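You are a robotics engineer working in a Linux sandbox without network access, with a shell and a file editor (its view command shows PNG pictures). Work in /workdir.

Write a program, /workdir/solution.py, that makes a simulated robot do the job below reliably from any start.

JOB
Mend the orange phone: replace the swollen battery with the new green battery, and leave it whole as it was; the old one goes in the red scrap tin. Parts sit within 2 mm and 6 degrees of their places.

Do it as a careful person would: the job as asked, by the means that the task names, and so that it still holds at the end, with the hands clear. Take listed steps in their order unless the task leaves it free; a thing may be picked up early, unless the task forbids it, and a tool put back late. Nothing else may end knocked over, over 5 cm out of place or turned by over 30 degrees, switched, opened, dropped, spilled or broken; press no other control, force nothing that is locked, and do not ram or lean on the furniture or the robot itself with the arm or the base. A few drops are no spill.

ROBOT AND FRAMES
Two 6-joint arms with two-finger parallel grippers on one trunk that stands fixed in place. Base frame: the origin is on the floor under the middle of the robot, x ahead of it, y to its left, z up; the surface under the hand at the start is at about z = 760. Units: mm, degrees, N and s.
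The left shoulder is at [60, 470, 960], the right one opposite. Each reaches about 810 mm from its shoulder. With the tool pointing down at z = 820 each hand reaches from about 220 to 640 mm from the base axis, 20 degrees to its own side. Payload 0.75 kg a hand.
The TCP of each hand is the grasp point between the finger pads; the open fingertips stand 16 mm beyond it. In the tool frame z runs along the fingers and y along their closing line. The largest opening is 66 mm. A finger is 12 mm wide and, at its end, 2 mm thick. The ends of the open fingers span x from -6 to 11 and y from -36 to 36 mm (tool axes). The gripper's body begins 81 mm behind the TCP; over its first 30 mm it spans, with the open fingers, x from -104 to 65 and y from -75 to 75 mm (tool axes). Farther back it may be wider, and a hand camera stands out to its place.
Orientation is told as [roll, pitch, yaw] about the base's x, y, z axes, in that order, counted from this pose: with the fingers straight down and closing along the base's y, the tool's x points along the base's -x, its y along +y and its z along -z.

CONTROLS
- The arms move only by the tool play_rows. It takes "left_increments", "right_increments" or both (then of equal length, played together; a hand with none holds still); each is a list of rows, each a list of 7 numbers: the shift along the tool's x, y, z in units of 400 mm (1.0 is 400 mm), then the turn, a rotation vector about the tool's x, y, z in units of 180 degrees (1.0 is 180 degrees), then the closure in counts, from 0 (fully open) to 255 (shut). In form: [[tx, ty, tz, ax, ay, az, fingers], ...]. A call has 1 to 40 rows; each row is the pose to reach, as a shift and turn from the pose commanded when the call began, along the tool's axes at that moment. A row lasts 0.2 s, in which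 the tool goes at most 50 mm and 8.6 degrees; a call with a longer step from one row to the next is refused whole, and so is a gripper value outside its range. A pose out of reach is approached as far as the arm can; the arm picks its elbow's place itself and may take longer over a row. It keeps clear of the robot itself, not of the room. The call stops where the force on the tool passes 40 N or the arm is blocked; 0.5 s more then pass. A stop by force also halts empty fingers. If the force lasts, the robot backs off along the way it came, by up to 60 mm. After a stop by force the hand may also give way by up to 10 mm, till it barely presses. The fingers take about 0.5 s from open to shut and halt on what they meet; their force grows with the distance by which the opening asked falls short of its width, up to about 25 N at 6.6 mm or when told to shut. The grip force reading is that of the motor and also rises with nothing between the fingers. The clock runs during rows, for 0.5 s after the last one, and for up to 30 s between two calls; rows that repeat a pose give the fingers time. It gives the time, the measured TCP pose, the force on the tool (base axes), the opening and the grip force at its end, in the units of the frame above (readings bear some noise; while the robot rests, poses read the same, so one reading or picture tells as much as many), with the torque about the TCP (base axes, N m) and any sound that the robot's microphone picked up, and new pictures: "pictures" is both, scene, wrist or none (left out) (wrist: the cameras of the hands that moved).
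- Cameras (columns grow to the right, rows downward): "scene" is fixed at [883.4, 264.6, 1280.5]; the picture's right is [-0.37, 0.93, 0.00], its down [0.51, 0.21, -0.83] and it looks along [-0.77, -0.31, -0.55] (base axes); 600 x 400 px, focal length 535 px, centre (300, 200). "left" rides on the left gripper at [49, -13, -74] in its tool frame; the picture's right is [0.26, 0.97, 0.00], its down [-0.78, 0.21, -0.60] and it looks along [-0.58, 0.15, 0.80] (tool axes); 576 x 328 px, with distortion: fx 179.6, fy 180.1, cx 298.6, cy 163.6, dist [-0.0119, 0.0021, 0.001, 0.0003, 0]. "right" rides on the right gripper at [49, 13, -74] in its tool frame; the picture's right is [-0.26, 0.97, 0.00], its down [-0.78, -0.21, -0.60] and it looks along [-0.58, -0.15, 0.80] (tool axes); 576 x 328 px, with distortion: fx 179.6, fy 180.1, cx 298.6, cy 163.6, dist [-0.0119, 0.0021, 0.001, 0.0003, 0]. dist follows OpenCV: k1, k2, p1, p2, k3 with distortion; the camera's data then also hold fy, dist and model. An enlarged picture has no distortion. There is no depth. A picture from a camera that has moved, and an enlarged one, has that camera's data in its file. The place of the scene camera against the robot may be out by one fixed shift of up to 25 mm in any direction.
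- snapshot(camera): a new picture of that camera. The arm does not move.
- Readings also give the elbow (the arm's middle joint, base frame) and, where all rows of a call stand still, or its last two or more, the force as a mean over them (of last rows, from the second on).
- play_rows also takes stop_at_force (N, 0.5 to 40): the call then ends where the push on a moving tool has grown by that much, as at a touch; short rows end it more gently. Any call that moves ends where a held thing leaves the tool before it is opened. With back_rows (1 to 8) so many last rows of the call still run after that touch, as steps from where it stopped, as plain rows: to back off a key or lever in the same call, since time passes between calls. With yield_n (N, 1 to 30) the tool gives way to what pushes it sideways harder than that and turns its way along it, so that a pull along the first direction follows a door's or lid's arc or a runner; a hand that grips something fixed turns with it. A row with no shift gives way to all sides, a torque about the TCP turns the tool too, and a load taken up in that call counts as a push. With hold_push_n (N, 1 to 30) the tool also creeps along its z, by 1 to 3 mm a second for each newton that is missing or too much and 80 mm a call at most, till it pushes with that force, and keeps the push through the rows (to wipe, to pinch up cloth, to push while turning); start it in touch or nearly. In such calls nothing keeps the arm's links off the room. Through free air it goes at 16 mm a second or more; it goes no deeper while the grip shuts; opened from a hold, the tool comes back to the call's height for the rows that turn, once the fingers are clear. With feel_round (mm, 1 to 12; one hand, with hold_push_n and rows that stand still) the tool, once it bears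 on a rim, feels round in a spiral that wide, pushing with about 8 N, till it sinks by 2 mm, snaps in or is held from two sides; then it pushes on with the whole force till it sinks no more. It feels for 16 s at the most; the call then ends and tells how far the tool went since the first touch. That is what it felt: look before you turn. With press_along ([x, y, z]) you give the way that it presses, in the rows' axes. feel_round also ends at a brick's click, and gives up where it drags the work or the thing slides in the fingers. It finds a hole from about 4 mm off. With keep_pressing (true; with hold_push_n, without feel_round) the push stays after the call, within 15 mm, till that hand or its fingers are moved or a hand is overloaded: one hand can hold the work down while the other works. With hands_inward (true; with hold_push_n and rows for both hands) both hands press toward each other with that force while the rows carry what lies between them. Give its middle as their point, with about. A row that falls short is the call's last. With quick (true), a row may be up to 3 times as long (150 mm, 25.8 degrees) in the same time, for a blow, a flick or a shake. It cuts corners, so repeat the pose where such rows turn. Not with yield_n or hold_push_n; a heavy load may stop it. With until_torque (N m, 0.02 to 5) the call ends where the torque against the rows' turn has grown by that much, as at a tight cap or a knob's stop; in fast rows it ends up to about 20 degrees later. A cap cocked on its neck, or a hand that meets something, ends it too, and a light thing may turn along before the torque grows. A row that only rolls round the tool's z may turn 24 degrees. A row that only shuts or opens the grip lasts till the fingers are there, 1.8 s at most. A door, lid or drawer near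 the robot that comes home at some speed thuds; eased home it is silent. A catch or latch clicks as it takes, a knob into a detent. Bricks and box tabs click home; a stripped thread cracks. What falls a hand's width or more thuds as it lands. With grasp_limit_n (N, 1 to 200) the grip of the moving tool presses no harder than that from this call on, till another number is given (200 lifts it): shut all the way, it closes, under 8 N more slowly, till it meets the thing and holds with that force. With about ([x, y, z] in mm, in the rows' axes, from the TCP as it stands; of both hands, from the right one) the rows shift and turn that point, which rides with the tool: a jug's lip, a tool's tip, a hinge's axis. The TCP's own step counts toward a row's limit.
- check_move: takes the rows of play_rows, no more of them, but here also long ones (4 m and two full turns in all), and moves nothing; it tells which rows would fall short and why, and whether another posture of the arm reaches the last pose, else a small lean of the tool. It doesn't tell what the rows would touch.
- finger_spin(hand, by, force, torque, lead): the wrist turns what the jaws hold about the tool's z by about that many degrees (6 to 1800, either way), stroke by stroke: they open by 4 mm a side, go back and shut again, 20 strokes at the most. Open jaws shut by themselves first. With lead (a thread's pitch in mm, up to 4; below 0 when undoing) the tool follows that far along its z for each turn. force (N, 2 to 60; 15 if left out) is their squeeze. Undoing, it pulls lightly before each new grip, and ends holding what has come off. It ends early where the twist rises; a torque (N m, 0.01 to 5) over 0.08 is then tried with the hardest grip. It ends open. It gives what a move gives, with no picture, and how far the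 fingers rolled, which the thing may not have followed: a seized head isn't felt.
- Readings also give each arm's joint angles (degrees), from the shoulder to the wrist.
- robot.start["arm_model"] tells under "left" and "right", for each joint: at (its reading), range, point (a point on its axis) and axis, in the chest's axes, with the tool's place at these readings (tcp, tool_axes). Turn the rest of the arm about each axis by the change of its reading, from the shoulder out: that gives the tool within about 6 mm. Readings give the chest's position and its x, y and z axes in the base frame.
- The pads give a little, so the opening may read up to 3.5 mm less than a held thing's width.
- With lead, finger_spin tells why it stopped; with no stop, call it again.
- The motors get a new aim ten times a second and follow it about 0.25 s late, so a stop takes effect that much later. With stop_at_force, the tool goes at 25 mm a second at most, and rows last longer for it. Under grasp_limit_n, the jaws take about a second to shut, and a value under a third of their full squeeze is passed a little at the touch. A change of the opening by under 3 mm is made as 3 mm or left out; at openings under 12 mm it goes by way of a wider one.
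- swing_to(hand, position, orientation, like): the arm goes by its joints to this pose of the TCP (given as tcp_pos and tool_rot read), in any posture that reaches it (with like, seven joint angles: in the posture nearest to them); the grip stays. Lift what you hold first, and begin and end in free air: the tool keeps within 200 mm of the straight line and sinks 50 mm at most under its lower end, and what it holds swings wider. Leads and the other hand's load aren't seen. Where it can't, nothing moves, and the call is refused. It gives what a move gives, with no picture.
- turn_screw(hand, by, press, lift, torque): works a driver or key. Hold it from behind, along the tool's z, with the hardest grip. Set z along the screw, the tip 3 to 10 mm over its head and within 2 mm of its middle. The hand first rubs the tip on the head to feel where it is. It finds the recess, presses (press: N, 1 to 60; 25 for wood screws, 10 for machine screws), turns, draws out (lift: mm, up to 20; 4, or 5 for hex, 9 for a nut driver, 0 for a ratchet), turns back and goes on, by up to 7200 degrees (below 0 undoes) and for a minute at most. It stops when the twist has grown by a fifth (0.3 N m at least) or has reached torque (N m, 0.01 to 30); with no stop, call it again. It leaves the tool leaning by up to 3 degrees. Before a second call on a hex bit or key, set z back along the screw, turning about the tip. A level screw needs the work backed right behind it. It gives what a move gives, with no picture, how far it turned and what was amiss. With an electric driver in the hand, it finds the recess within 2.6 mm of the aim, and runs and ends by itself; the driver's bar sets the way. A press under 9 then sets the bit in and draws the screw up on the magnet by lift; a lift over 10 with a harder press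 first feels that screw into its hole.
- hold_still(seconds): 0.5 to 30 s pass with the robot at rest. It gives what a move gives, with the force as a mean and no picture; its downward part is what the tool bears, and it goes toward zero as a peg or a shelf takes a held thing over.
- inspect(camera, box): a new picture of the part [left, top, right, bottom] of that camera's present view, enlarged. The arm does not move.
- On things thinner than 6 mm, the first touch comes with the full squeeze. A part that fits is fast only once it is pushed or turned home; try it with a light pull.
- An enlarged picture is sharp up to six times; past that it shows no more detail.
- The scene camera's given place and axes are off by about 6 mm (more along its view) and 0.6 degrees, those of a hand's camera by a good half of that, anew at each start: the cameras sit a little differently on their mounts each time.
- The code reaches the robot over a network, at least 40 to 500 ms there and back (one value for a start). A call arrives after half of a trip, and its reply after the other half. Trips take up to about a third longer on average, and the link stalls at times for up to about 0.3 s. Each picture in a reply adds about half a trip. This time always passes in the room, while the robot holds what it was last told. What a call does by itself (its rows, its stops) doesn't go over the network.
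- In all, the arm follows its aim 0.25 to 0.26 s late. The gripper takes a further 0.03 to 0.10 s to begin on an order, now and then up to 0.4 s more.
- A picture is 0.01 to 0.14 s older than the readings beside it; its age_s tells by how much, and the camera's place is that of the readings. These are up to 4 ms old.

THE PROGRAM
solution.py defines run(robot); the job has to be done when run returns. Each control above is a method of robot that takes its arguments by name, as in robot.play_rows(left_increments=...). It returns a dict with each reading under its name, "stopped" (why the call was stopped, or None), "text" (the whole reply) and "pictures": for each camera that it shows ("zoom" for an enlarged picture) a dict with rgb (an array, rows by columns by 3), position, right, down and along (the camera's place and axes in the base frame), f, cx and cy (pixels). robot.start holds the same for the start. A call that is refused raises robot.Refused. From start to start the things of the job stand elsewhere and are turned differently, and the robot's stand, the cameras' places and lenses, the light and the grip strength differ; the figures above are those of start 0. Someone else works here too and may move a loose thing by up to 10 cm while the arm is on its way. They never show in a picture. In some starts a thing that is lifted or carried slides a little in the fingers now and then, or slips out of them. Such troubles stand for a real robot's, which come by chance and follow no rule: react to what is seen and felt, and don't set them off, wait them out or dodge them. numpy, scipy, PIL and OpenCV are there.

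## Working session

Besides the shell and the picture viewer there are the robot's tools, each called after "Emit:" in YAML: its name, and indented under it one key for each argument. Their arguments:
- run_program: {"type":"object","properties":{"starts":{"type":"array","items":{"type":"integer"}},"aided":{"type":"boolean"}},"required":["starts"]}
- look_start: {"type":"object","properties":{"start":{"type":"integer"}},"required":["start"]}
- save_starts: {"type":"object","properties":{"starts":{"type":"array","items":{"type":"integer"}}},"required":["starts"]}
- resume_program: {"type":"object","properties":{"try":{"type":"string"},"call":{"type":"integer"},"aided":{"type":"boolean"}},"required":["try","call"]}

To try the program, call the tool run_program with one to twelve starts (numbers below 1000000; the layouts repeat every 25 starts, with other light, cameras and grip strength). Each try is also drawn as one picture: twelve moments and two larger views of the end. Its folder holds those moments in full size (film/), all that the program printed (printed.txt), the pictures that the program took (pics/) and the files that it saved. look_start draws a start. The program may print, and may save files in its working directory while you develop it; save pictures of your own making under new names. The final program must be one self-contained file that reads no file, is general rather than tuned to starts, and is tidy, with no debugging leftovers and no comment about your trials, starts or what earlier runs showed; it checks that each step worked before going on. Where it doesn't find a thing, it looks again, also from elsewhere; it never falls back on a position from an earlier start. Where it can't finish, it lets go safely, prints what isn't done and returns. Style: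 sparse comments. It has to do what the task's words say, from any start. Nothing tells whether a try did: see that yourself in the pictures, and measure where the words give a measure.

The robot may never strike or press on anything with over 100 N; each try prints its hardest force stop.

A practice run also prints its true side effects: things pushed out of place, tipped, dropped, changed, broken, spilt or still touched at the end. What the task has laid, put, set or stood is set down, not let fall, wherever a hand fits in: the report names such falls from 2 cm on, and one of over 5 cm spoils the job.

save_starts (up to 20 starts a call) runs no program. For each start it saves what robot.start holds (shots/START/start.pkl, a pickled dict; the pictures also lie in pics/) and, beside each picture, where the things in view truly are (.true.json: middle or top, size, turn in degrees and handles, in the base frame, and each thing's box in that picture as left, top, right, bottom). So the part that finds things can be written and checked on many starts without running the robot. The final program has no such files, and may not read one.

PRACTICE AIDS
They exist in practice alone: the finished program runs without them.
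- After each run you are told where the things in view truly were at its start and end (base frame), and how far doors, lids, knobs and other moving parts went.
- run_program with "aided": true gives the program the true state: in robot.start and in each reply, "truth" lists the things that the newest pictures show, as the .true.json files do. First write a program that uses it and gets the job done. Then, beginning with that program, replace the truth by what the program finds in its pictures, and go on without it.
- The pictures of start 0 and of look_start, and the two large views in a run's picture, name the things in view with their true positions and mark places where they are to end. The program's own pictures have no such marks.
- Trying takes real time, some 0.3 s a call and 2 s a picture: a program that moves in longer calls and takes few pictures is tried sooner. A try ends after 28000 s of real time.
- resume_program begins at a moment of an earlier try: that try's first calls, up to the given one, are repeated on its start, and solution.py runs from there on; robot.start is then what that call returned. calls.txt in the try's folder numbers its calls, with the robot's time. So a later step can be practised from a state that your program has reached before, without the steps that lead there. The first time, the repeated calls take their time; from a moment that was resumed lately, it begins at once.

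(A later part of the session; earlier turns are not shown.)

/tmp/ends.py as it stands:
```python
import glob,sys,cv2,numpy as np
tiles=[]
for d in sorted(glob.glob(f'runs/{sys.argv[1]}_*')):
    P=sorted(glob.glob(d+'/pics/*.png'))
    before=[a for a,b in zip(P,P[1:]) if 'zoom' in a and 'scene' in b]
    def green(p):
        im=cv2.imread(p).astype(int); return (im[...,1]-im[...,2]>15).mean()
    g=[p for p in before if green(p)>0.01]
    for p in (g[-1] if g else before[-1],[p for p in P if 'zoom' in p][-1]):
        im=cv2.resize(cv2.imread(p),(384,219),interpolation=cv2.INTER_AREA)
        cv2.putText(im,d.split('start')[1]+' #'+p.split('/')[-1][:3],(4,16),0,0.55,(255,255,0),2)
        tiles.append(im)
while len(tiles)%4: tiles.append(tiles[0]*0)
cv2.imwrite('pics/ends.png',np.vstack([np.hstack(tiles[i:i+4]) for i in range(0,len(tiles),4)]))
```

View /workdir/pics/ends.png

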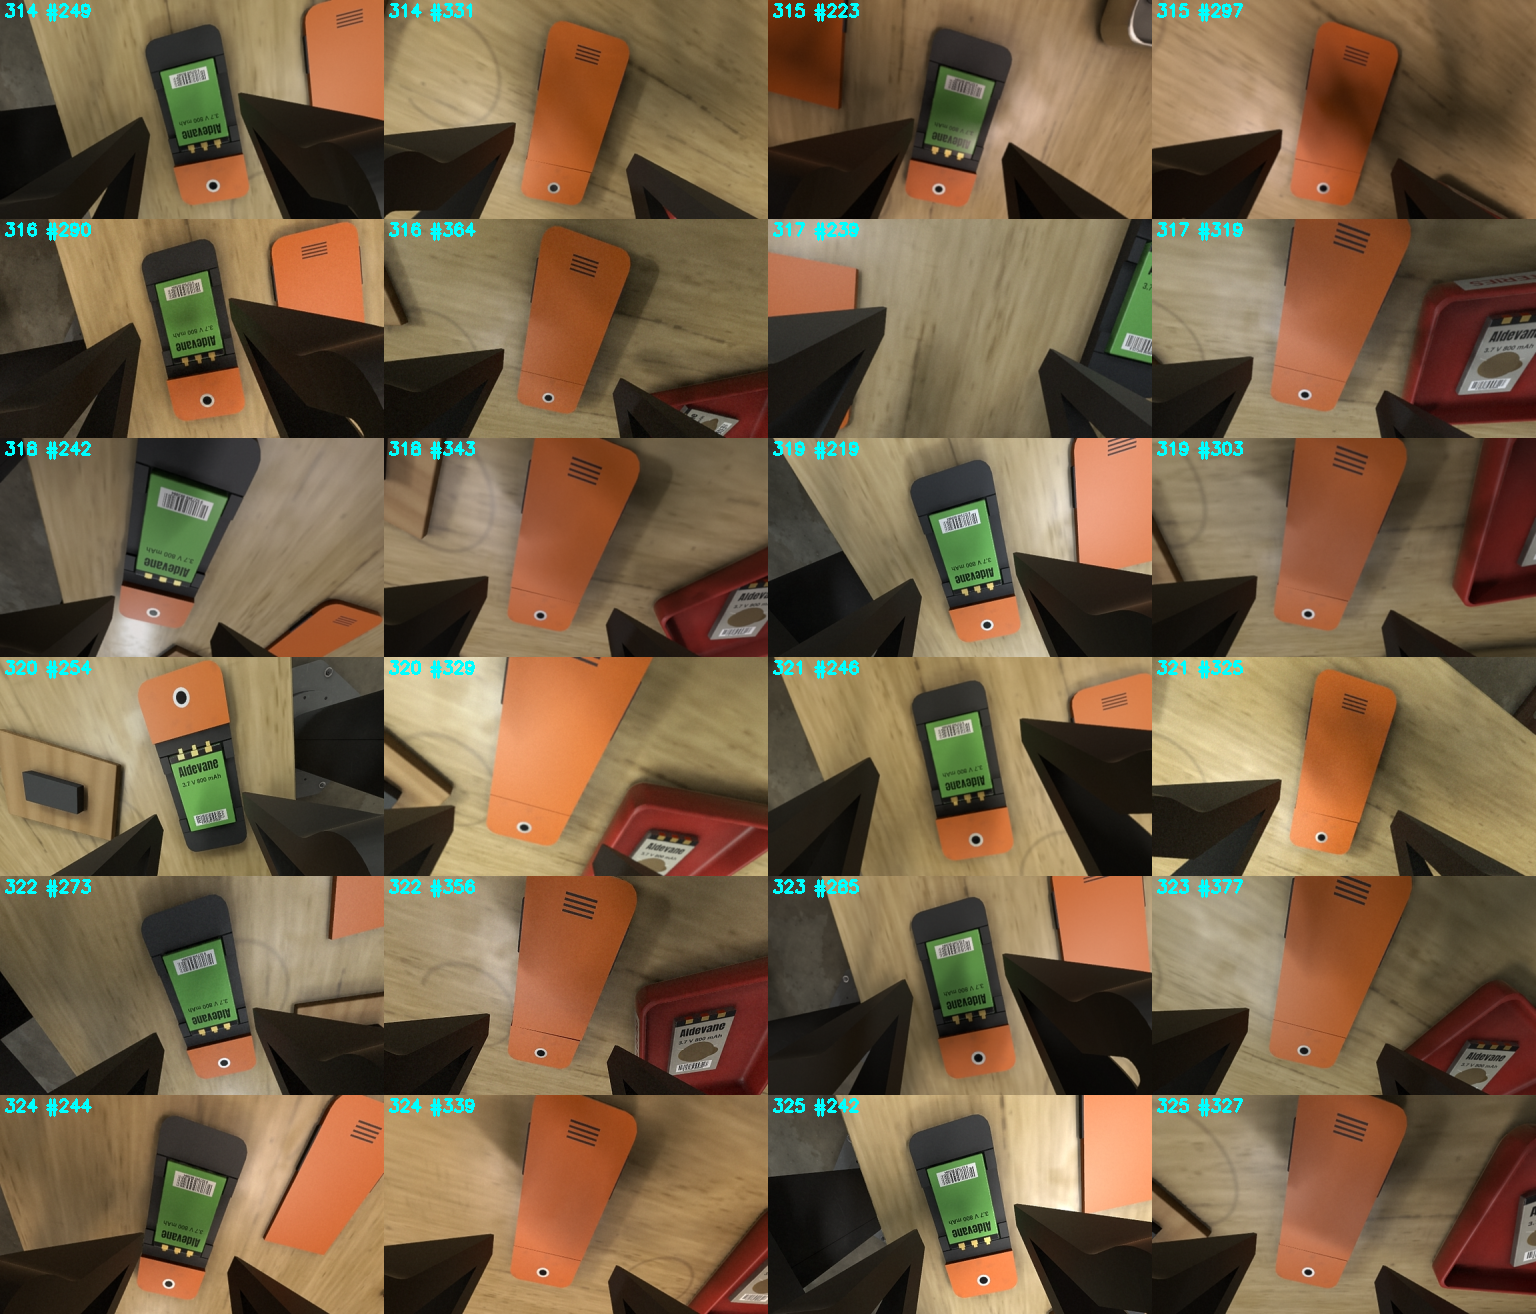

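Emit:
run_program:
  starts: [326,327,328,329,330,331,332,333,334,335,336,337]

```text
start 326: the program ran to its end; ended at 372 s after 298 calls; force stops 0; side effects: none; picture: runs/131_start326/film.png
truly, at the start (base frame, mm): orange phone middle [401.0, 52.0, 767.0], turned -93.0 degrees; new green battery middle [378.0, -91.0, 779.0], turned -107.0 degrees; orange battery door middle [386.0, 52.0, 772.0], turned -93.0 degrees; red scrap tin top [416.0, 177.0, 764.0], turned 42.0 degrees; battery rest middle [378.0, -91.0, 768.0], turned -107.0 degrees; red scrap tin middle [416.0, 177.0, 771.0], turned 42.0 degrees; star screwdriver middle [662.0, -102.0, 765.0], turned 1.0 degrees; cross-head screwdriver middle [662.0, -130.0, 765.0], turned -2.0 degrees; flat screwdriver middle [662.0, -74.0, 765.0], turned 4.0 degrees; cleaning brush middle [670.0, -195.0, 768.0], turned 0.0 degrees; plastic pry tool middle [660.0, -35.0, 762.0], turned 2.0 degrees
truly, at the end (base frame, mm): orange phone middle [402.0, 51.0, 767.0], turned -93.0 degrees; orange battery door middle [387.0, 52.0, 772.0], turned -93.0 degrees; swollen battery middle [416.0, 175.0, 767.0], turned 102.0 degrees; red scrap tin top [416.0, 177.0, 764.0], turned 42.0 degrees; red scrap tin middle [416.0, 177.0, 771.0], turned 42.0 degrees; battery rest middle [378.0, -91.0, 768.0], turned -107.0 degrees; cleaning brush middle [670.0, -195.0, 768.0], turned 0.0 degrees; cross-head screwdriver middle [662.0, -130.0, 765.0], turned -2.0 degrees; star screwdriver middle [662.0, -102.0, 765.0], turned 1.0 degrees; flat screwdriver middle [662.0, -74.0, 765.0], turned 4.0 degrees
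truly, parts that move: kitchen scale tare button slides from 0 (shut) to 2 (open) mm: -0 at the start, -0 to -0 on the way, -0 at the end
Done.

start 327: the program ran to its end; ended at 430 s after 376 calls; force stops 0; side effects: none; picture: runs/131_start327/film.png
truly, at the start (base frame, mm): orange phone middle [379.0, 154.0, 767.0], turned -57.0 degrees; new green battery middle [327.0, 46.0, 779.0], turned -109.0 degrees; orange battery door middle [367.0, 146.0, 772.0], turned -57.0 degrees; red scrap tin top [391.0, 320.0, 764.0], turned -116.0 degrees; battery rest middle [327.0, 46.0, 768.0], turned -109.0 degrees; star screwdriver middle [612.0, -2.0, 765.0], turned 1.0 degrees; flat screwdriver middle [612.0, 26.0, 765.0], turned 4.0 degrees; cross-head screwdriver middle [612.0, -30.0, 765.0], turned -2.0 degrees; plastic pry tool middle [610.0, 65.0, 762.0], turned 2.0 degrees; red scrap tin middle [391.0, 320.0, 771.0], turned -116.0 degrees; cleaning brush middle [620.0, -95.0, 768.0], turned 0.0 degrees; small steel dish middle [650.0, -175.0, 774.0], turned -90.0 degrees; scrap circuit board middle [613.0, 255.0, 765.0], turned -87.0 degrees; scrap circuit board middle [607.0, 367.0, 765.0], turned -87.0 degrees; loudspeaker middle [720.0, -130.0, 762.0], turned -90.0 degrees; scrap tray middle [610.0, 310.0, 775.0], turned -87.0 degrees
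truly, at the end (base frame, mm): orange phone middle [379.0, 152.0, 767.0], turned -57.0 degrees; orange battery door middle [367.0, 144.0, 772.0], turned -57.0 degrees; swollen battery middle [390.0, 320.0, 767.0], turned 95.0 degrees; red scrap tin top [391.0, 320.0, 764.0], turned -116.0 degrees; red scrap tin middle [391.0, 320.0, 771.0], turned -116.0 degrees; black test lead plug middle [595.0, -374.0, 797.0], turned -90.0 degrees; red test lead plug middle [595.0, -406.0, 797.0], turned -90.0 degrees; battery rest middle [327.0, 46.0, 768.0], turned -109.0 degrees; multimeter dial middle [648.0, -390.0, 794.0], turned to 0.0 degrees (shut 0.0, open 100.0); cleaning brush middle [620.0, -95.0, 768.0], turned 0.0 degrees; black test lead middle [660.0, -282.0, 765.0]; small steel dish middle [650.0, -175.0, 774.0], turned -90.0 degrees; multimeter middle [650.0, -390.0, 775.0], turned -90.0 degrees; cross-head screwdriver middle [612.0, -30.0, 765.0], turned -2.0 degrees; scrap circuit board middle [607.0, 367.0, 765.0], turned -87.0 degrees; scrap tray middle [610.0, 310.0, 775.0], turned -87.0 degrees
truly, parts that move: multimeter dial turns from 0 (shut) to 100 (open) degrees: 0 at the start, 0 to 0 on the way, 0 at the end; kitchen scale tare button slides from 0 (shut) to 2 (open) mm: -0 at the start, -0 to -0 on the way, -0 at the end
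Trouble: the new battery was not heard to snap in
Done.

start 328: the program ran to its end; ended at 482 s after 287 calls; force stops 0; side effects: none; picture: runs/131_start328/film.png
truly, at the start (base frame, mm): orange phone middle [378.0, -152.0, 767.0], turned -83.0 degrees; new green battery middle [411.0, -50.0, 779.0], turned -74.0 degrees; orange battery door middle [363.0, -154.0, 772.0], turned -83.0 degrees; red scrap tin top [451.0, 126.0, 764.0], turned -44.0 degrees; red scrap tin middle [451.0, 126.0, 771.0], turned -44.0 degrees; battery rest middle [411.0, -50.0, 768.0], turned -74.0 degrees; red test lead plug middle [645.0, -506.0, 797.0], turned -90.0 degrees; multimeter dial middle [698.0, -490.0, 794.0], turned to 0.0 degrees (shut 0.0, open 100.0); black test lead middle [710.0, -382.0, 765.0]; small steel dish middle [700.0, -275.0, 774.0], turned -90.0 degrees; multimeter middle [700.0, -490.0, 775.0], turned -90.0 degrees; cleaning brush middle [670.0, -195.0, 768.0], turned 0.0 degrees; black test probe middle [736.0, -424.0, 766.0], turned 0.0 degrees; cross-head screwdriver middle [662.0, -130.0, 765.0], turned -2.0 degrees; flat screwdriver middle [662.0, -74.0, 765.0], turned 4.0 degrees; scrap circuit board middle [663.0, 155.0, 765.0], turned -87.0 degrees
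truly, at the end (base frame, mm): orange phone middle [380.0, -150.0, 767.0], turned -83.0 degrees; new green battery middle [370.0, -151.0, 769.0], turned -83.0 degrees; orange battery door middle [365.0, -152.0, 772.0], turned -82.0 degrees; swollen battery middle [452.0, 126.0, 767.0], turned 136.0 degrees; red scrap tin top [451.0, 126.0, 764.0], turned -44.0 degrees; red scrap tin middle [451.0, 126.0, 771.0], turned -44.0 degrees; battery rest middle [411.0, -50.0, 768.0], turned -74.0 degrees; scrap tray middle [660.0, 210.0, 775.0], turned -87.0 degrees; scrap circuit board middle [657.0, 267.0, 765.0], turned -87.0 degrees; scrap circuit board middle [660.0, 211.0, 765.0], turned -87.0 degrees; cleaning brush middle [670.0, -195.0, 768.0], turned 0.0 degrees; cross-head screwdriver middle [662.0, -130.0, 765.0], turned -2.0 degrees; scrap circuit board middle [663.0, 155.0, 765.0], turned -87.0 degrees; black test lead plug middle [645.0, -474.0, 797.0], turned -90.0 degrees; star screwdriver middle [662.0, -102.0, 765.0], turned 1.0 degrees; red test lead plug middle [645.0, -506.0, 797.0], turned -90.0 degrees
truly, parts that move: multimeter dial turns from 0 (shut) to 100 (open) degrees: 0 at the start, 0 to 0 on the way, 0 at the end; kitchen scale tare button slides from 0 (shut) to 2 (open) mm: -0 at the start, -0 to -0 on the way, -0 at the end
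Done.

start 329: the program ran to its end; ended at 388 s after 292 calls; force stops 0; side effects: none; picture: runs/131_start329/film.png
truly, at the start (base frame, mm): orange phone middle [425.0, 42.0, 767.0], turned -72.0 degrees; new green battery middle [408.0, -69.0, 779.0], turned -75.0 degrees; orange battery door middle [410.0, 37.0, 772.0], turned -72.0 degrees; red scrap tin top [464.0, 205.0, 764.0], turned -100.0 degrees; battery rest middle [408.0, -69.0, 768.0], turned -75.0 degrees; red scrap tin middle [464.0, 205.0, 771.0], turned -100.0 degrees; flat screwdriver middle [612.0, -74.0, 765.0], turned 4.0 degrees; star screwdriver middle [612.0, -102.0, 765.0], turned 1.0 degrees; cross-head screwdriver middle [612.0, -130.0, 765.0], turned -2.0 degrees; plastic pry tool middle [610.0, -35.0, 762.0], turned 2.0 degrees; cleaning brush middle [620.0, -195.0, 768.0], turned 0.0 degrees; scrap circuit board middle [607.0, 267.0, 765.0], turned -87.0 degrees; scrap tray middle [610.0, 210.0, 775.0], turned -87.0 degrees; scrap circuit board middle [610.0, 211.0, 765.0], turned -87.0 degrees; scrap circuit board middle [613.0, 155.0, 765.0], turned -87.0 degrees; small steel dish middle [650.0, -275.0, 774.0], turned -90.0 degrees
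truly, at the end (base frame, mm): orange phone middle [427.0, 42.0, 767.0], turned -72.0 degrees; orange battery door middle [413.0, 37.0, 772.0], turned -72.0 degrees; swollen battery middle [468.0, 207.0, 767.0], turned 111.0 degrees; red scrap tin top [464.0, 205.0, 764.0], turned -100.0 degrees; battery rest middle [408.0, -69.0, 768.0], turned -75.0 degrees; cleaning brush middle [620.0, -195.0, 768.0], turned 0.0 degrees; red scrap tin middle [464.0, 205.0, 771.0], turned -100.0 degrees; cross-head screwdriver middle [612.0, -130.0, 765.0], turned -2.0 degrees; black test lead plug middle [595.0, -474.0, 797.0], turned -90.0 degrees; star screwdriver middle [612.0, -102.0, 765.0], turned 1.0 degrees; small steel dish middle [650.0, -275.0, 774.0], turned -90.0 degrees; flat screwdriver middle [612.0, -74.0, 765.0], turned 4.0 degrees; black test lead middle [660.0, -382.0, 765.0]; multimeter dial middle [648.0, -490.0, 794.0], turned to 0.0 degrees (shut 0.0, open 100.0)
truly, parts that move: multimeter dial turns from 0 (shut) to 100 (open) degrees: 0 at the start, 0 to 0 on the way, 0 at the end; kitchen scale tare button slides from 0 (shut) to 2 (open) mm: -0 at the start, -0 to -0 on the way, -0 at the end
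Done.

start 330: the program ran to its end; ended at 351 s after 277 calls; force stops 0; side effects: none; picture: runs/131_start330/film.png
truly, at the start (base frame, mm): orange phone middle [435.0, 28.0, 767.0], turned -78.0 degrees; new green battery middle [402.0, -73.0, 779.0], turned -110.0 degrees; orange battery door middle [420.0, 25.0, 772.0], turned -78.0 degrees; red scrap tin top [409.0, 131.0, 764.0], turned 7.0 degrees; battery rest middle [402.0, -73.0, 768.0], turned -110.0 degrees; red scrap tin middle [409.0, 131.0, 771.0], turned 7.0 degrees; star screwdriver middle [612.0, -102.0, 765.0], turned 1.0 degrees; cross-head screwdriver middle [612.0, -130.0, 765.0], turned -2.0 degrees; flat screwdriver middle [612.0, -74.0, 765.0], turned 4.0 degrees; plastic pry tool middle [610.0, -35.0, 762.0], turned 2.0 degrees; cleaning brush middle [620.0, -195.0, 768.0], turned 0.0 degrees; small steel dish middle [650.0, -275.0, 774.0], turned -90.0 degrees
truly, at the end (base frame, mm): orange phone middle [437.0, 25.0, 767.0], turned -78.0 degrees; orange battery door middle [423.0, 21.0, 772.0], turned -78.0 degrees; swollen battery middle [411.0, 132.0, 767.0], turned 98.0 degrees; red scrap tin top [409.0, 131.0, 764.0], turned 7.0 degrees; battery rest middle [402.0, -73.0, 768.0], turned -110.0 degrees; red scrap tin middle [409.0, 131.0, 771.0], turned 7.0 degrees; cleaning brush middle [620.0, -195.0, 768.0], turned 0.0 degrees; cross-head screwdriver middle [612.0, -130.0, 765.0], turned -2.0 degrees; black test lead plug middle [595.0, -474.0, 797.0], turned -90.0 degrees; star screwdriver middle [612.0, -102.0, 765.0], turned 1.0 degrees; small steel dish middle [650.0, -275.0, 774.0], turned -90.0 degrees; flat screwdriver middle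 [612.0, -74.0, 765.0], turned 4.0 degrees; red test lead plug middle [595.0, -506.0, 797.0], turned -90.0 degrees; black test lead middle [660.0, -382.0, 765.0]; plastic pry tool middle [610.0, -35.0, 762.0], turned 2.0 degrees; multimeter dial middle [648.0, -490.0, 794.0], turned to 0.0 degrees (shut 0.0, open 100.0)
truly, parts that move: multimeter dial turns from 0 (shut) to 100 (open) degrees: 0 at the start, 0 to 0 on the way, 0 at the end; kitchen scale tare button slides from 0 (shut) to 2 (open) mm: -0 at the start, -0 to -0 on the way, -0 at the end
Done.

start 331: the program ran to its end; ended at 347 s after 274 calls; force stops 0; side effects: none; picture: runs/131_start331/film.png
truly, at the start (base frame, mm): orange phone middle [345.0, 34.0, 767.0], turned -99.0 degrees; new green battery middle [451.0, -84.0, 779.0], turned -80.0 degrees; orange battery door middle [330.0, 36.0, 772.0], turned -99.0 degrees; red scrap tin top [417.0, 211.0, 764.0], turned 151.0 degrees; red scrap tin middle [417.0, 211.0, 771.0], turned 151.0 degrees; battery rest middle [451.0, -84.0, 768.0], turned -80.0 degrees; scrap tray middle [610.0, 210.0, 775.0], turned -87.0 degrees; scrap circuit board middle [610.0, 211.0, 765.0], turned -87.0 degrees; scrap circuit board middle [607.0, 267.0, 765.0], turned -87.0 degrees; scrap circuit board middle [613.0, 155.0, 765.0], turned -87.0 degrees; flat screwdriver middle [612.0, -74.0, 765.0], turned 4.0 degrees; star screwdriver middle [612.0, -102.0, 765.0], turned 1.0 degrees; cross-head screwdriver middle [612.0, -130.0, 765.0], turned -2.0 degrees; plastic pry tool middle [610.0, -35.0, 762.0], turned 2.0 degrees; cleaning brush middle [620.0, -195.0, 768.0], turned 0.0 degrees; kitchen scale tare button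 middle [764.0, 145.0, 779.0], slid to -0.0 (shut 0.0, open 2.0)
truly, at the end (base frame, mm): orange phone middle [347.0, 33.0, 767.0], turned -100.0 degrees; orange battery door middle [332.0, 36.0, 772.0], turned -100.0 degrees; swollen battery middle [420.0, 210.0, 767.0], turned 91.0 degrees; red scrap tin top [417.0, 211.0, 764.0], turned 151.0 degrees; red scrap tin middle [417.0, 211.0, 771.0], turned 151.0 degrees; battery rest middle [451.0, -84.0, 768.0], turned -80.0 degrees; scrap circuit board middle [607.0, 267.0, 765.0], turned -87.0 degrees; scrap tray middle [610.0, 210.0, 775.0], turned -87.0 degrees; cleaning brush middle [620.0, -195.0, 768.0], turned 0.0 degrees; cross-head screwdriver middle [612.0, -130.0, 765.0], turned -2.0 degrees; black test lead plug middle [595.0, -474.0, 797.0], turned -90.0 degrees; scrap circuit board middle [613.0, 155.0, 765.0], turned -87.0 degrees; star screwdriver middle [612.0, -102.0, 765.0], turned 1.0 degrees; small steel dish middle [650.0, -275.0, 774.0], turned -90.0 degrees; red test lead plug middle [595.0, -506.0, 797.0], turned -90.0 degrees; flat screwdriver middle [612.0, -74.0, 765.0], turned 4.0 degrees
truly, parts that move: kitchen scale tare button slides from 0 (shut) to 2 (open) mm: -0 at the start, -0 to -0 on the way, -0 at the end; multimeter dial turns from 0 (shut) to 100 (open) degrees: 0 at the start, 0 to 0 on the way, 0 at the end
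Done.

start 332: the program ran to its end; ended at 398 s after 285 calls; force stops 0; side effects: none; picture: runs/131_start332/film.png
truly, at the start (base frame, mm): orange phone middle [330.0, 47.0, 767.0], turned -75.0 degrees; new green battery middle [466.0, -98.0, 779.0], turned -114.0 degrees; orange battery door middle [315.0, 43.0, 772.0], turned -75.0 degrees; red scrap tin top [469.0, 219.0, 764.0], turned -84.0 degrees; red scrap tin middle [469.0, 219.0, 771.0], turned -84.0 degrees; battery rest middle [466.0, -98.0, 768.0], turned -114.0 degrees; scrap tray middle [610.0, 210.0, 775.0], turned -87.0 degrees; scrap circuit board middle [610.0, 211.0, 765.0], turned -87.0 degrees; scrap circuit board middle [613.0, 155.0, 765.0], turned -87.0 degrees; scrap circuit board middle [607.0, 267.0, 765.0], turned -87.0 degrees; star screwdriver middle [612.0, -102.0, 765.0], turned 1.0 degrees; flat screwdriver middle [612.0, -74.0, 765.0], turned 4.0 degrees; cross-head screwdriver middle [612.0, -130.0, 765.0], turned -2.0 degrees; plastic pry tool middle [610.0, -35.0, 762.0], turned 2.0 degrees; cleaning brush middle [620.0, -195.0, 768.0], turned 0.0 degrees; small steel dish middle [650.0, -275.0, 774.0], turned -90.0 degrees
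truly, at the end (base frame, mm): orange phone middle [331.0, 46.0, 767.0], turned -76.0 degrees; orange battery door middle [317.0, 42.0, 772.0], turned -75.0 degrees; swollen battery middle [468.0, 219.0, 767.0], turned 127.0 degrees; red scrap tin top [469.0, 219.0, 764.0], turned -84.0 degrees; red scrap tin middle [469.0, 219.0, 771.0], turned -84.0 degrees; battery rest middle [466.0, -98.0, 768.0], turned -114.0 degrees; scrap tray middle [610.0, 210.0, 775.0], turned -87.0 degrees; scrap circuit board middle [610.0, 211.0, 765.0], turned -87.0 degrees; scrap circuit board middle [607.0, 267.0, 765.0], turned -87.0 degrees; scrap circuit board middle [613.0, 155.0, 765.0], turned -87.0 degrees; cleaning brush middle [620.0, -195.0, 768.0], turned 0.0 degrees; black test lead plug middle [595.0, -474.0, 797.0], turned -90.0 degrees; star screwdriver middle [612.0, -102.0, 765.0], turned 1.0 degrees; small steel dish middle [650.0, -275.0, 774.0], turned -90.0 degrees; flat screwdriver middle [612.0, -74.0, 765.0], turned 4.0 degrees; red test lead plug middle [595.0, -506.0, 797.0], turned -90.0 degrees
truly, parts that move: kitchen scale tare button slides from 0 (shut) to 2 (open) mm: -0 at the start, -0 to -0 on the way, -0 at the end
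Done.

start 333: the program ran to its end; ended at 415 s after 291 calls; force stops 0; side effects: none; picture: runs/131_start333/film.png
truly, at the start (base frame, mm): orange phone middle [361.0, 53.0, 767.0], turned -81.0 degrees; new green battery middle [440.0, -49.0, 779.0], turned -65.0 degrees; orange battery door middle [346.0, 50.0, 772.0], turned -81.0 degrees; red scrap tin top [385.0, 193.0, 764.0], turned -94.0 degrees; battery rest middle [440.0, -49.0, 768.0], turned -65.0 degrees; red scrap tin middle [385.0, 193.0, 771.0], turned -94.0 degrees; cross-head screwdriver middle [612.0, -130.0, 765.0], turned -2.0 degrees; star screwdriver middle [612.0, -102.0, 765.0], turned 1.0 degrees; flat screwdriver middle [612.0, -74.0, 765.0], turned 4.0 degrees; cleaning brush middle [620.0, -195.0, 768.0], turned 0.0 degrees; plastic pry tool middle [610.0, -35.0, 762.0], turned 2.0 degrees; scrap circuit board middle [607.0, 267.0, 765.0], turned -87.0 degrees; scrap tray middle [610.0, 210.0, 775.0], turned -87.0 degrees; scrap circuit board middle [610.0, 211.0, 765.0], turned -87.0 degrees; small steel dish middle [650.0, -275.0, 774.0], turned -90.0 degrees; scrap circuit board middle [613.0, 155.0, 765.0], turned -87.0 degrees
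truly, at the end (base frame, mm): orange phone middle [362.0, 49.0, 767.0], turned -82.0 degrees; orange battery door middle [347.0, 47.0, 772.0], turned -81.0 degrees; swollen battery middle [387.0, 193.0, 767.0], turned 87.0 degrees; red scrap tin top [385.0, 193.0, 764.0], turned -94.0 degrees; red scrap tin middle [385.0, 193.0, 771.0], turned -94.0 degrees; battery rest middle [440.0, -49.0, 768.0], turned -65.0 degrees; scrap circuit board middle [607.0, 267.0, 765.0], turned -87.0 degrees; scrap tray middle [610.0, 210.0, 775.0], turned -87.0 degrees; scrap circuit board middle [610.0, 211.0, 765.0], turned -87.0 degrees; scrap circuit board middle [613.0, 155.0, 765.0], turned -87.0 degrees; cleaning brush middle [620.0, -195.0, 768.0], turned 0.0 degrees; cross-head screwdriver middle [612.0, -130.0, 765.0], turned -2.0 degrees; black test lead plug middle [595.0, -474.0, 797.0], turned -90.0 degrees; small steel dish middle [650.0, -275.0, 774.0], turned -90.0 degrees; red test lead plug middle [595.0, -506.0, 797.0], turned -90.0 degrees; black test lead middle [660.0, -382.0, 765.0]
Done.

start 334: the program ran to its end; ended at 449 s after 302 calls; force stops 0; side effects: none; picture: runs/131_start334/film.png
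truly, at the start (base frame, mm): orange phone middle [381.0, 163.0, 767.0], turned -66.0 degrees; new green battery middle [343.0, 48.0, 779.0], turned -62.0 degrees; orange battery door middle [367.0, 157.0, 772.0], turned -66.0 degrees; red scrap tin top [400.0, 299.0, 764.0], turned -75.0 degrees; battery rest middle [343.0, 48.0, 768.0], turned -62.0 degrees; flat screwdriver middle [562.0, -24.0, 765.0], turned 4.0 degrees; star screwdriver middle [562.0, -52.0, 765.0], turned 1.0 degrees; red scrap tin middle [400.0, 299.0, 771.0], turned -75.0 degrees; cross-head screwdriver middle [562.0, -80.0, 765.0], turned -2.0 degrees; plastic pry tool middle [560.0, 15.0, 762.0], turned 2.0 degrees; cleaning brush middle [570.0, -145.0, 768.0], turned 0.0 degrees; scrap circuit board middle [563.0, 205.0, 765.0], turned -87.0 degrees; scrap circuit board middle [557.0, 317.0, 765.0], turned -87.0 degrees; scrap tray middle [560.0, 260.0, 775.0], turned -87.0 degrees; scrap circuit board middle [560.0, 261.0, 765.0], turned -87.0 degrees; small steel dish middle [600.0, -225.0, 774.0], turned -90.0 degrees
truly, at the end (base frame, mm): orange phone middle [380.0, 165.0, 767.0], turned -66.0 degrees; orange battery door middle [366.0, 158.0, 772.0], turned -65.0 degrees; swollen battery middle [404.0, 300.0, 767.0], turned 105.0 degrees; red scrap tin top [400.0, 299.0, 764.0], turned -75.0 degrees; red scrap tin middle [400.0, 299.0, 771.0], turned -75.0 degrees; scrap tray middle [560.0, 260.0, 775.0], turned -87.0 degrees; scrap circuit board middle [557.0, 317.0, 765.0], turned -87.0 degrees; scrap circuit board middle [560.0, 261.0, 765.0], turned -87.0 degrees; scrap circuit board middle [563.0, 205.0, 765.0], turned -87.0 degrees; battery rest middle [343.0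, 48.0, 768.0], turned -62.0 degrees; black test lead plug middle [545.0, -424.0, 797.0], turned -90.0 degrees; red test lead plug middle [545.0, -456.0, 797.0], turned -90.0 degrees; cleaning brush middle [570.0, -145.0, 768.0], turned 0.0 degrees; small steel dish middle [600.0, -225.0, 774.0], turned -90.0 degrees; black test lead middle [610.0, -332.0, 765.0]; cross-head screwdriver middle [562.0, -80.0, 765.0], turned -2.0 degrees
truly, parts that move: kitchen scale tare button slides from 0 (shut) to 2 (open) mm: -0 at the start, -0 to -0 on the way, -0 at the end
Trouble: the door lies elsewhere
Done.

start 335: the program ran to its end; ended at 432 s after 275 calls; force stops 0; side effects: none; picture: runs/131_start335/film.png
truly, at the start (base frame, mm): orange phone middle [422.0, 70.0, 767.0], turned -136.0 degrees; new green battery middle [393.0, -68.0, 779.0], turned -70.0 degrees; orange battery door middle [411.0, 81.0, 772.0], turned -136.0 degrees; red scrap tin top [433.0, 219.0, 764.0], turned -81.0 degrees; battery rest middle [393.0, -68.0, 768.0], turned -70.0 degrees; flat screwdriver middle [612.0, -74.0, 765.0], turned 4.0 degrees; star screwdriver middle [612.0, -102.0, 765.0], turned 1.0 degrees; red scrap tin middle [433.0, 219.0, 771.0], turned -81.0 degrees; cross-head screwdriver middle [612.0, -130.0, 765.0], turned -2.0 degrees; plastic pry tool middle [610.0, -35.0, 762.0], turned 2.0 degrees; cleaning brush middle [620.0, -195.0, 768.0], turned 0.0 degrees; scrap circuit board middle [613.0, 155.0, 765.0], turned -87.0 degrees; scrap circuit board middle [607.0, 267.0, 765.0], turned -87.0 degrees; scrap tray middle [610.0, 210.0, 775.0], turned -87.0 degrees; scrap circuit board middle [610.0, 211.0, 765.0], turned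 -87.0 degrees; small steel dish middle [650.0, -275.0, 774.0], turned -90.0 degrees
truly, at the end (base frame, mm): orange phone middle [422.0, 67.0, 767.0], turned -137.0 degrees; orange battery door middle [411.0, 78.0, 772.0], turned -136.0 degrees; swollen battery middle [439.0, 218.0, 767.0], turned 99.0 degrees; red scrap tin top [433.0, 219.0, 764.0], turned -81.0 degrees; red scrap tin middle [433.0, 219.0, 771.0], turned -81.0 degrees; battery rest middle [393.0, -68.0, 768.0], turned -70.0 degrees; scrap circuit board middle [607.0, 267.0, 765.0], turned -87.0 degrees; scrap tray middle [610.0, 210.0, 775.0], turned -87.0 degrees; scrap circuit board middle [610.0, 211.0, 765.0], turned -87.0 degrees; cleaning brush middle [620.0, -195.0, 768.0], turned 0.0 degrees; cross-head screwdriver middle [612.0, -130.0, 765.0], turned -2.0 degrees; scrap circuit board middle [613.0, 155.0, 765.0], turned -87.0 degrees; black test lead plug middle [595.0, -474.0, 797.0], turned -90.0 degrees; star screwdriver middle [612.0, -102.0, 765.0], turned 1.0 degrees; small steel dish middle [650.0, -275.0, 774.0], turned -90.0 degrees; red test lead plug middle [595.0, -506.0, 797.0], turned -90.0 degrees
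truly, parts that move: kitchen scale tare button slides from 0 (shut) to 2 (open) mm: -0 at the start, -0 to -0 on the way, -0 at the end; multimeter dial turns from 0 (shut) to 100 (open) degrees: 0 at the start, 0 to 0 on the way, 0 at the end
Done.

start 336: the program ran to its end; ended at 435 s after 281 calls; force stops 0; side effects: none; picture: runs/131_start336/film.png
truly, at the start (base frame, mm): orange phone middle [343.0, 28.0, 767.0], turned -82.0 degrees; new green battery middle [438.0, -92.0, 779.0], turned -102.0 degrees; orange battery door middle [328.0, 25.0, 772.0], turned -82.0 degrees; red scrap tin top [387.0, 179.0, 764.0], turned -176.0 degrees; red scrap tin middle [387.0, 179.0, 771.0], turned -176.0 degrees; battery rest middle [438.0, -92.0, 768.0], turned -102.0 degrees; scrap tray middle [610.0, 210.0, 775.0], turned -87.0 degrees; scrap circuit board middle [613.0, 155.0, 765.0], turned -87.0 degrees; scrap circuit board middle [610.0, 211.0, 765.0], turned -87.0 degrees; scrap circuit board middle [607.0, 267.0, 765.0], turned -87.0 degrees; plastic pry tool middle [610.0, -35.0, 762.0], turned 2.0 degrees
truly, at the end (base frame, mm): orange phone middle [343.0, 25.0, 767.0], turned -81.0 degrees; orange battery door middle [328.0, 23.0, 772.0], turned -80.0 degrees; swollen battery middle [384.0, 178.0, 767.0], turned 93.0 degrees; red scrap tin top [387.0, 179.0, 764.0], turned -176.0 degrees; red scrap tin middle [387.0, 179.0, 771.0], turned -176.0 degrees; battery rest middle [438.0, -92.0, 768.0], turned -102.0 degrees; scrap tray middle [610.0, 210.0, 775.0], turned -87.0 degrees; scrap circuit board middle [610.0, 211.0, 765.0], turned -87.0 degrees; scrap circuit board middle [607.0, 267.0, 765.0],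 turned -87.0 degrees; cleaning brush middle [620.0, -195.0, 768.0], turned 0.0 degrees; scrap circuit board middle [613.0, 155.0, 765.0], turned -87.0 degrees; cross-head screwdriver middle [612.0, -130.0, 765.0], turned -2.0 degrees; star screwdriver middle [612.0, -102.0, 765.0], turned 1.0 degrees; black test lead plug middle [595.0, -474.0, 797.0], turned -90.0 degrees; small steel dish middle [650.0, -275.0, 774.0], turned -90.0 degrees; flat screwdriver middle [612.0, -74.0, 765.0], turned 4.0 degrees
Done.

start 337: the program ran to its end; ended at 568 s after 413 calls; force stops 1, the hardest at 44 N; side effects: none; picture: runs/131_start337/film.png
truly, at the start (base frame, mm): orange phone middle [419.0, 60.0, 767.0], turned -68.0 degrees; new green battery middle [393.0, -43.0, 779.0], turned -67.0 degrees; orange battery door middle [405.0, 54.0, 772.0], turned -68.0 degrees; red scrap tin top [410.0, 190.0, 764.0], turned 164.0 degrees; red scrap tin middle [410.0, 190.0, 771.0], turned 164.0 degrees; battery rest middle [393.0, -43.0, 768.0], turned -67.0 degrees; scrap tray middle [610.0, 210.0, 775.0], turned -87.0 degrees; scrap circuit board middle [610.0, 211.0, 765.0], turned -87.0 degrees; scrap circuit board middle [607.0, 267.0, 765.0], turned -87.0 degrees; scrap circuit board middle [613.0, 155.0, 765.0], turned -87.0 degrees; plastic pry tool middle [610.0, -35.0, 762.0], turned 2.0 degrees; star screwdriver middle [612.0, -102.0, 765.0], turned 1.0 degrees; flat screwdriver middle [612.0, -74.0, 765.0], turned 4.0 degrees; cross-head screwdriver middle [612.0, -130.0, 765.0], turned -2.0 degrees
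truly, at the end (base frame, mm): orange phone middle [420.0, 60.0, 767.0], turned -68.0 degrees; orange battery door middle [406.0, 54.0, 772.0], turned -68.0 degrees; swollen battery middle [410.0, 187.0, 767.0], turned 104.0 degrees; red scrap tin top [410.0, 190.0, 764.0], turned 164.0 degrees; red scrap tin middle [410.0, 190.0, 771.0], turned 164.0 degrees; battery rest middle [393.0, -43.0, 768.0], turned -67.0 degrees; scrap circuit board middle [607.0, 267.0, 765.0], turned -87.0 degrees; scrap tray middle [610.0, 210.0, 775.0], turned -87.0 degrees; scrap circuit board middle [610.0, 211.0, 765.0], turned -87.0 degrees; cleaning brush middle [620.0, -195.0, 768.0], turned 0.0 degrees; cross-head screwdriver middle [612.0, -130.0, 765.0], turned -2.0 degrees; black test lead plug middle [595.0, -474.0, 797.0], turned -90.0 degrees; scrap circuit board middle [613.0, 155.0, 765.0], turned -87.0 degrees; star screwdriver middle [612.0, -102.0, 765.0], turned 1.0 degrees; small steel dish middle [650.0, -275.0, 774.0], turned -90.0 degrees; red test lead plug middle [595.0, -506.0, 797.0], turned -90.0 degrees
truly, parts that move: kitchen scale tare button slides from 0 (shut) to 2 (open) mm: -0 at the start, -0 to -0 on the way, -0 at the end
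Trouble: stopped in row 4 (right hand): the force on the tool passed its limit at 44 N (the readings are from after the stop); the commanded pose is now the measured one
Trouble: stopped in row 8 (right hand): the held thing left the tool; the commanded pose is now the measured one
Trouble: the door lies elsewhere
Done.
```

```bash
cd /workdir && cmp solution.py final_h.py && echo same; python3 /tmp/ends.py 131; ls; wc solution.py
```

```text
same
__pycache__
dev
final.sh
final_a.py
final_b.py
final_c.py
final_d.py
final_e.py
final_f.py
final_g.py
final_h.py
log.txt
mk.sh
pics
runs
shots
solution.py
src
src_v037
src_v042
src_v043
src_v045
src_v046
src_v052
src_v056
src_v058
src_v071
src_v075
src_v079
src_v084
src_v097
src_v108
src_v115
src_v121
src_v130
start0
 1716 10225 78692 solution.py
```

View /workdir/pics/ends.png

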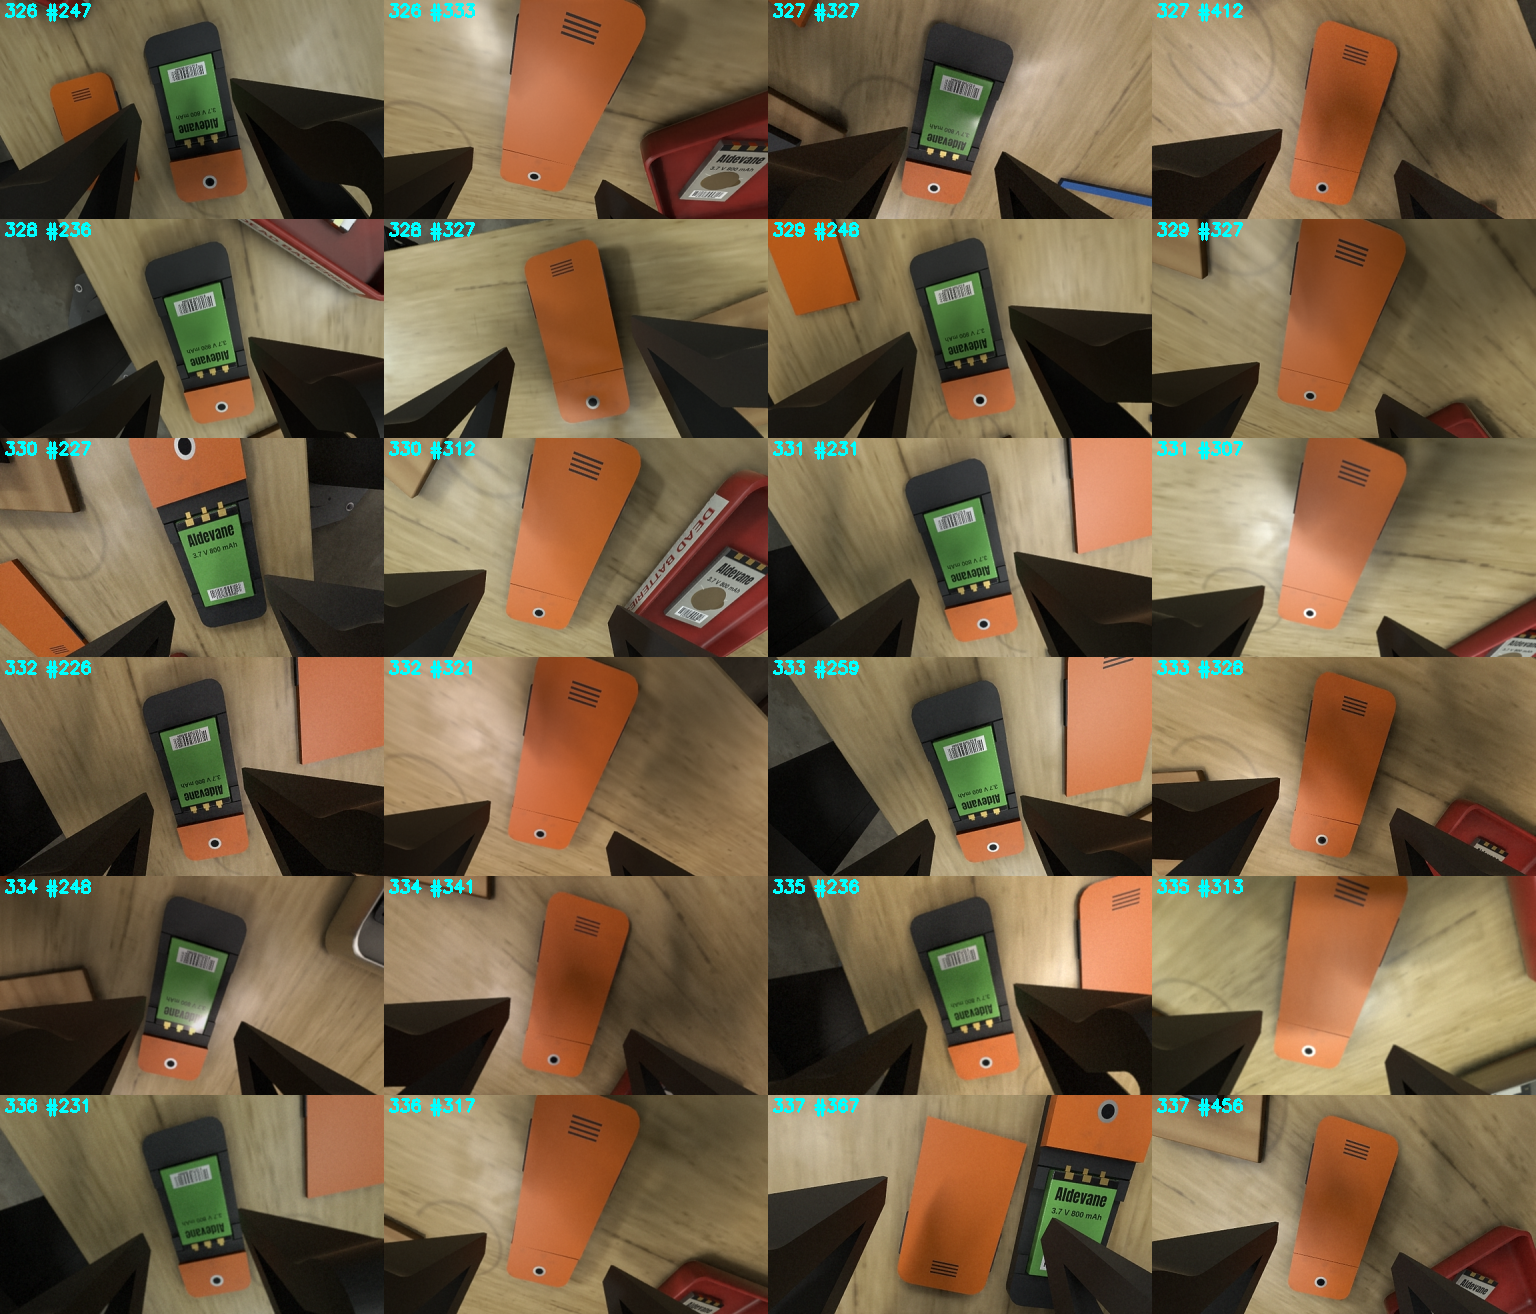

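```bash
cd /workdir && cat /tmp/ends.py; ls runs | tail -15; for s in 327 337; do d=$(ls -d runs/*131*$s* 2>/dev/null); echo "== $d"; cat $d/printed.txt; ls $d; done
```

```text
import glob,sys,cv2,numpy as np
tiles=[]
for d in sorted(glob.glob(f'runs/{sys.argv[1]}_*')):
    P=sorted(glob.glob(d+'/pics/*.png'))
    before=[a for a,b in zip(P,P[1:]) if 'zoom' in a and 'scene' in b]
    def green(p):
        im=cv2.imread(p).astype(int); return (im[...,1]-im[...,2]>15).mean()
    g=[p for p in before if green(p)>0.01]
    for p in (g[-1] if g else before[-1],[p for p in P if 'zoom' in p][-1]):
        im=cv2.resize(cv2.imread(p),(384,219),interpolation=cv2.INTER_AREA)
        cv2.putText(im,d.split('start')[1]+' #'+p.split('/')[-1][:3],(4,16),0,0.55,(255,255,0),2)
        tiles.append(im)
while len(tiles)%4: tiles.append(tiles[0]*0)
cv2.imwrite('pics/ends.png',np.vstack([np.hstack(tiles[i:i+4]) for i in range(0,len(tiles),4)]))
130_start323
130_start324
130_start325
131_start326
131_start327
131_start328
131_start329
131_start330
131_start331
131_start332
131_start333
131_start334
131_start335
131_start336
131_start337
== runs/131_start327
Trouble: the new battery was not heard to snap in
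Done.
calls.txt
film
film.png
pics
printed.txt
solution.py
== runs/131_start337
Trouble: stopped in row 4 (right hand): the force on the tool passed its limit at 44 N (the readings are from after the stop); the commanded pose is now the measured one
Trouble: stopped in row 8 (right hand): the held thing left the tool; the commanded pose is now the measured one
Trouble: the door lies elsewhere
Done.
calls.txt
film
film.png
pics
printed.txt
solution.py
```

```bash
cd /workdir && d=runs/131_start337; grep -n -i -E "44 N|left the tool|thud|passed its limit" $d/calls.txt | cut -c1-300; head -5 $d/calls.txt | cut -c1-250; echo; cat runs/130_start323/printed.txt; grep -n -i -E "left the tool|thud" runs/130_start323/calls.txt | cut -c1-300; for d in runs/130_* runs/131_*; do cmp $d/solution.py solution.py; tail -1 $d/printed.txt; done | sort | uniq -c; grep -n -E "open\(|imwrite|truth|pickle|np\.save|np\.load" solution.py; grep -n "#" solution.py | head -40
```

```text
1 3.8 s play_rows
2 6.9 s play_rows
3 9.3 s play_rows
4 9.5 s inspect
5 11.8 s play_rows

Trouble: stopped in row 16 (right hand): the held thing left the tool; the commanded pose is now the measured one
Done.
     24 Done.
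1150:    # Seeing
1272:    # Moving
1597:    # The steps
```

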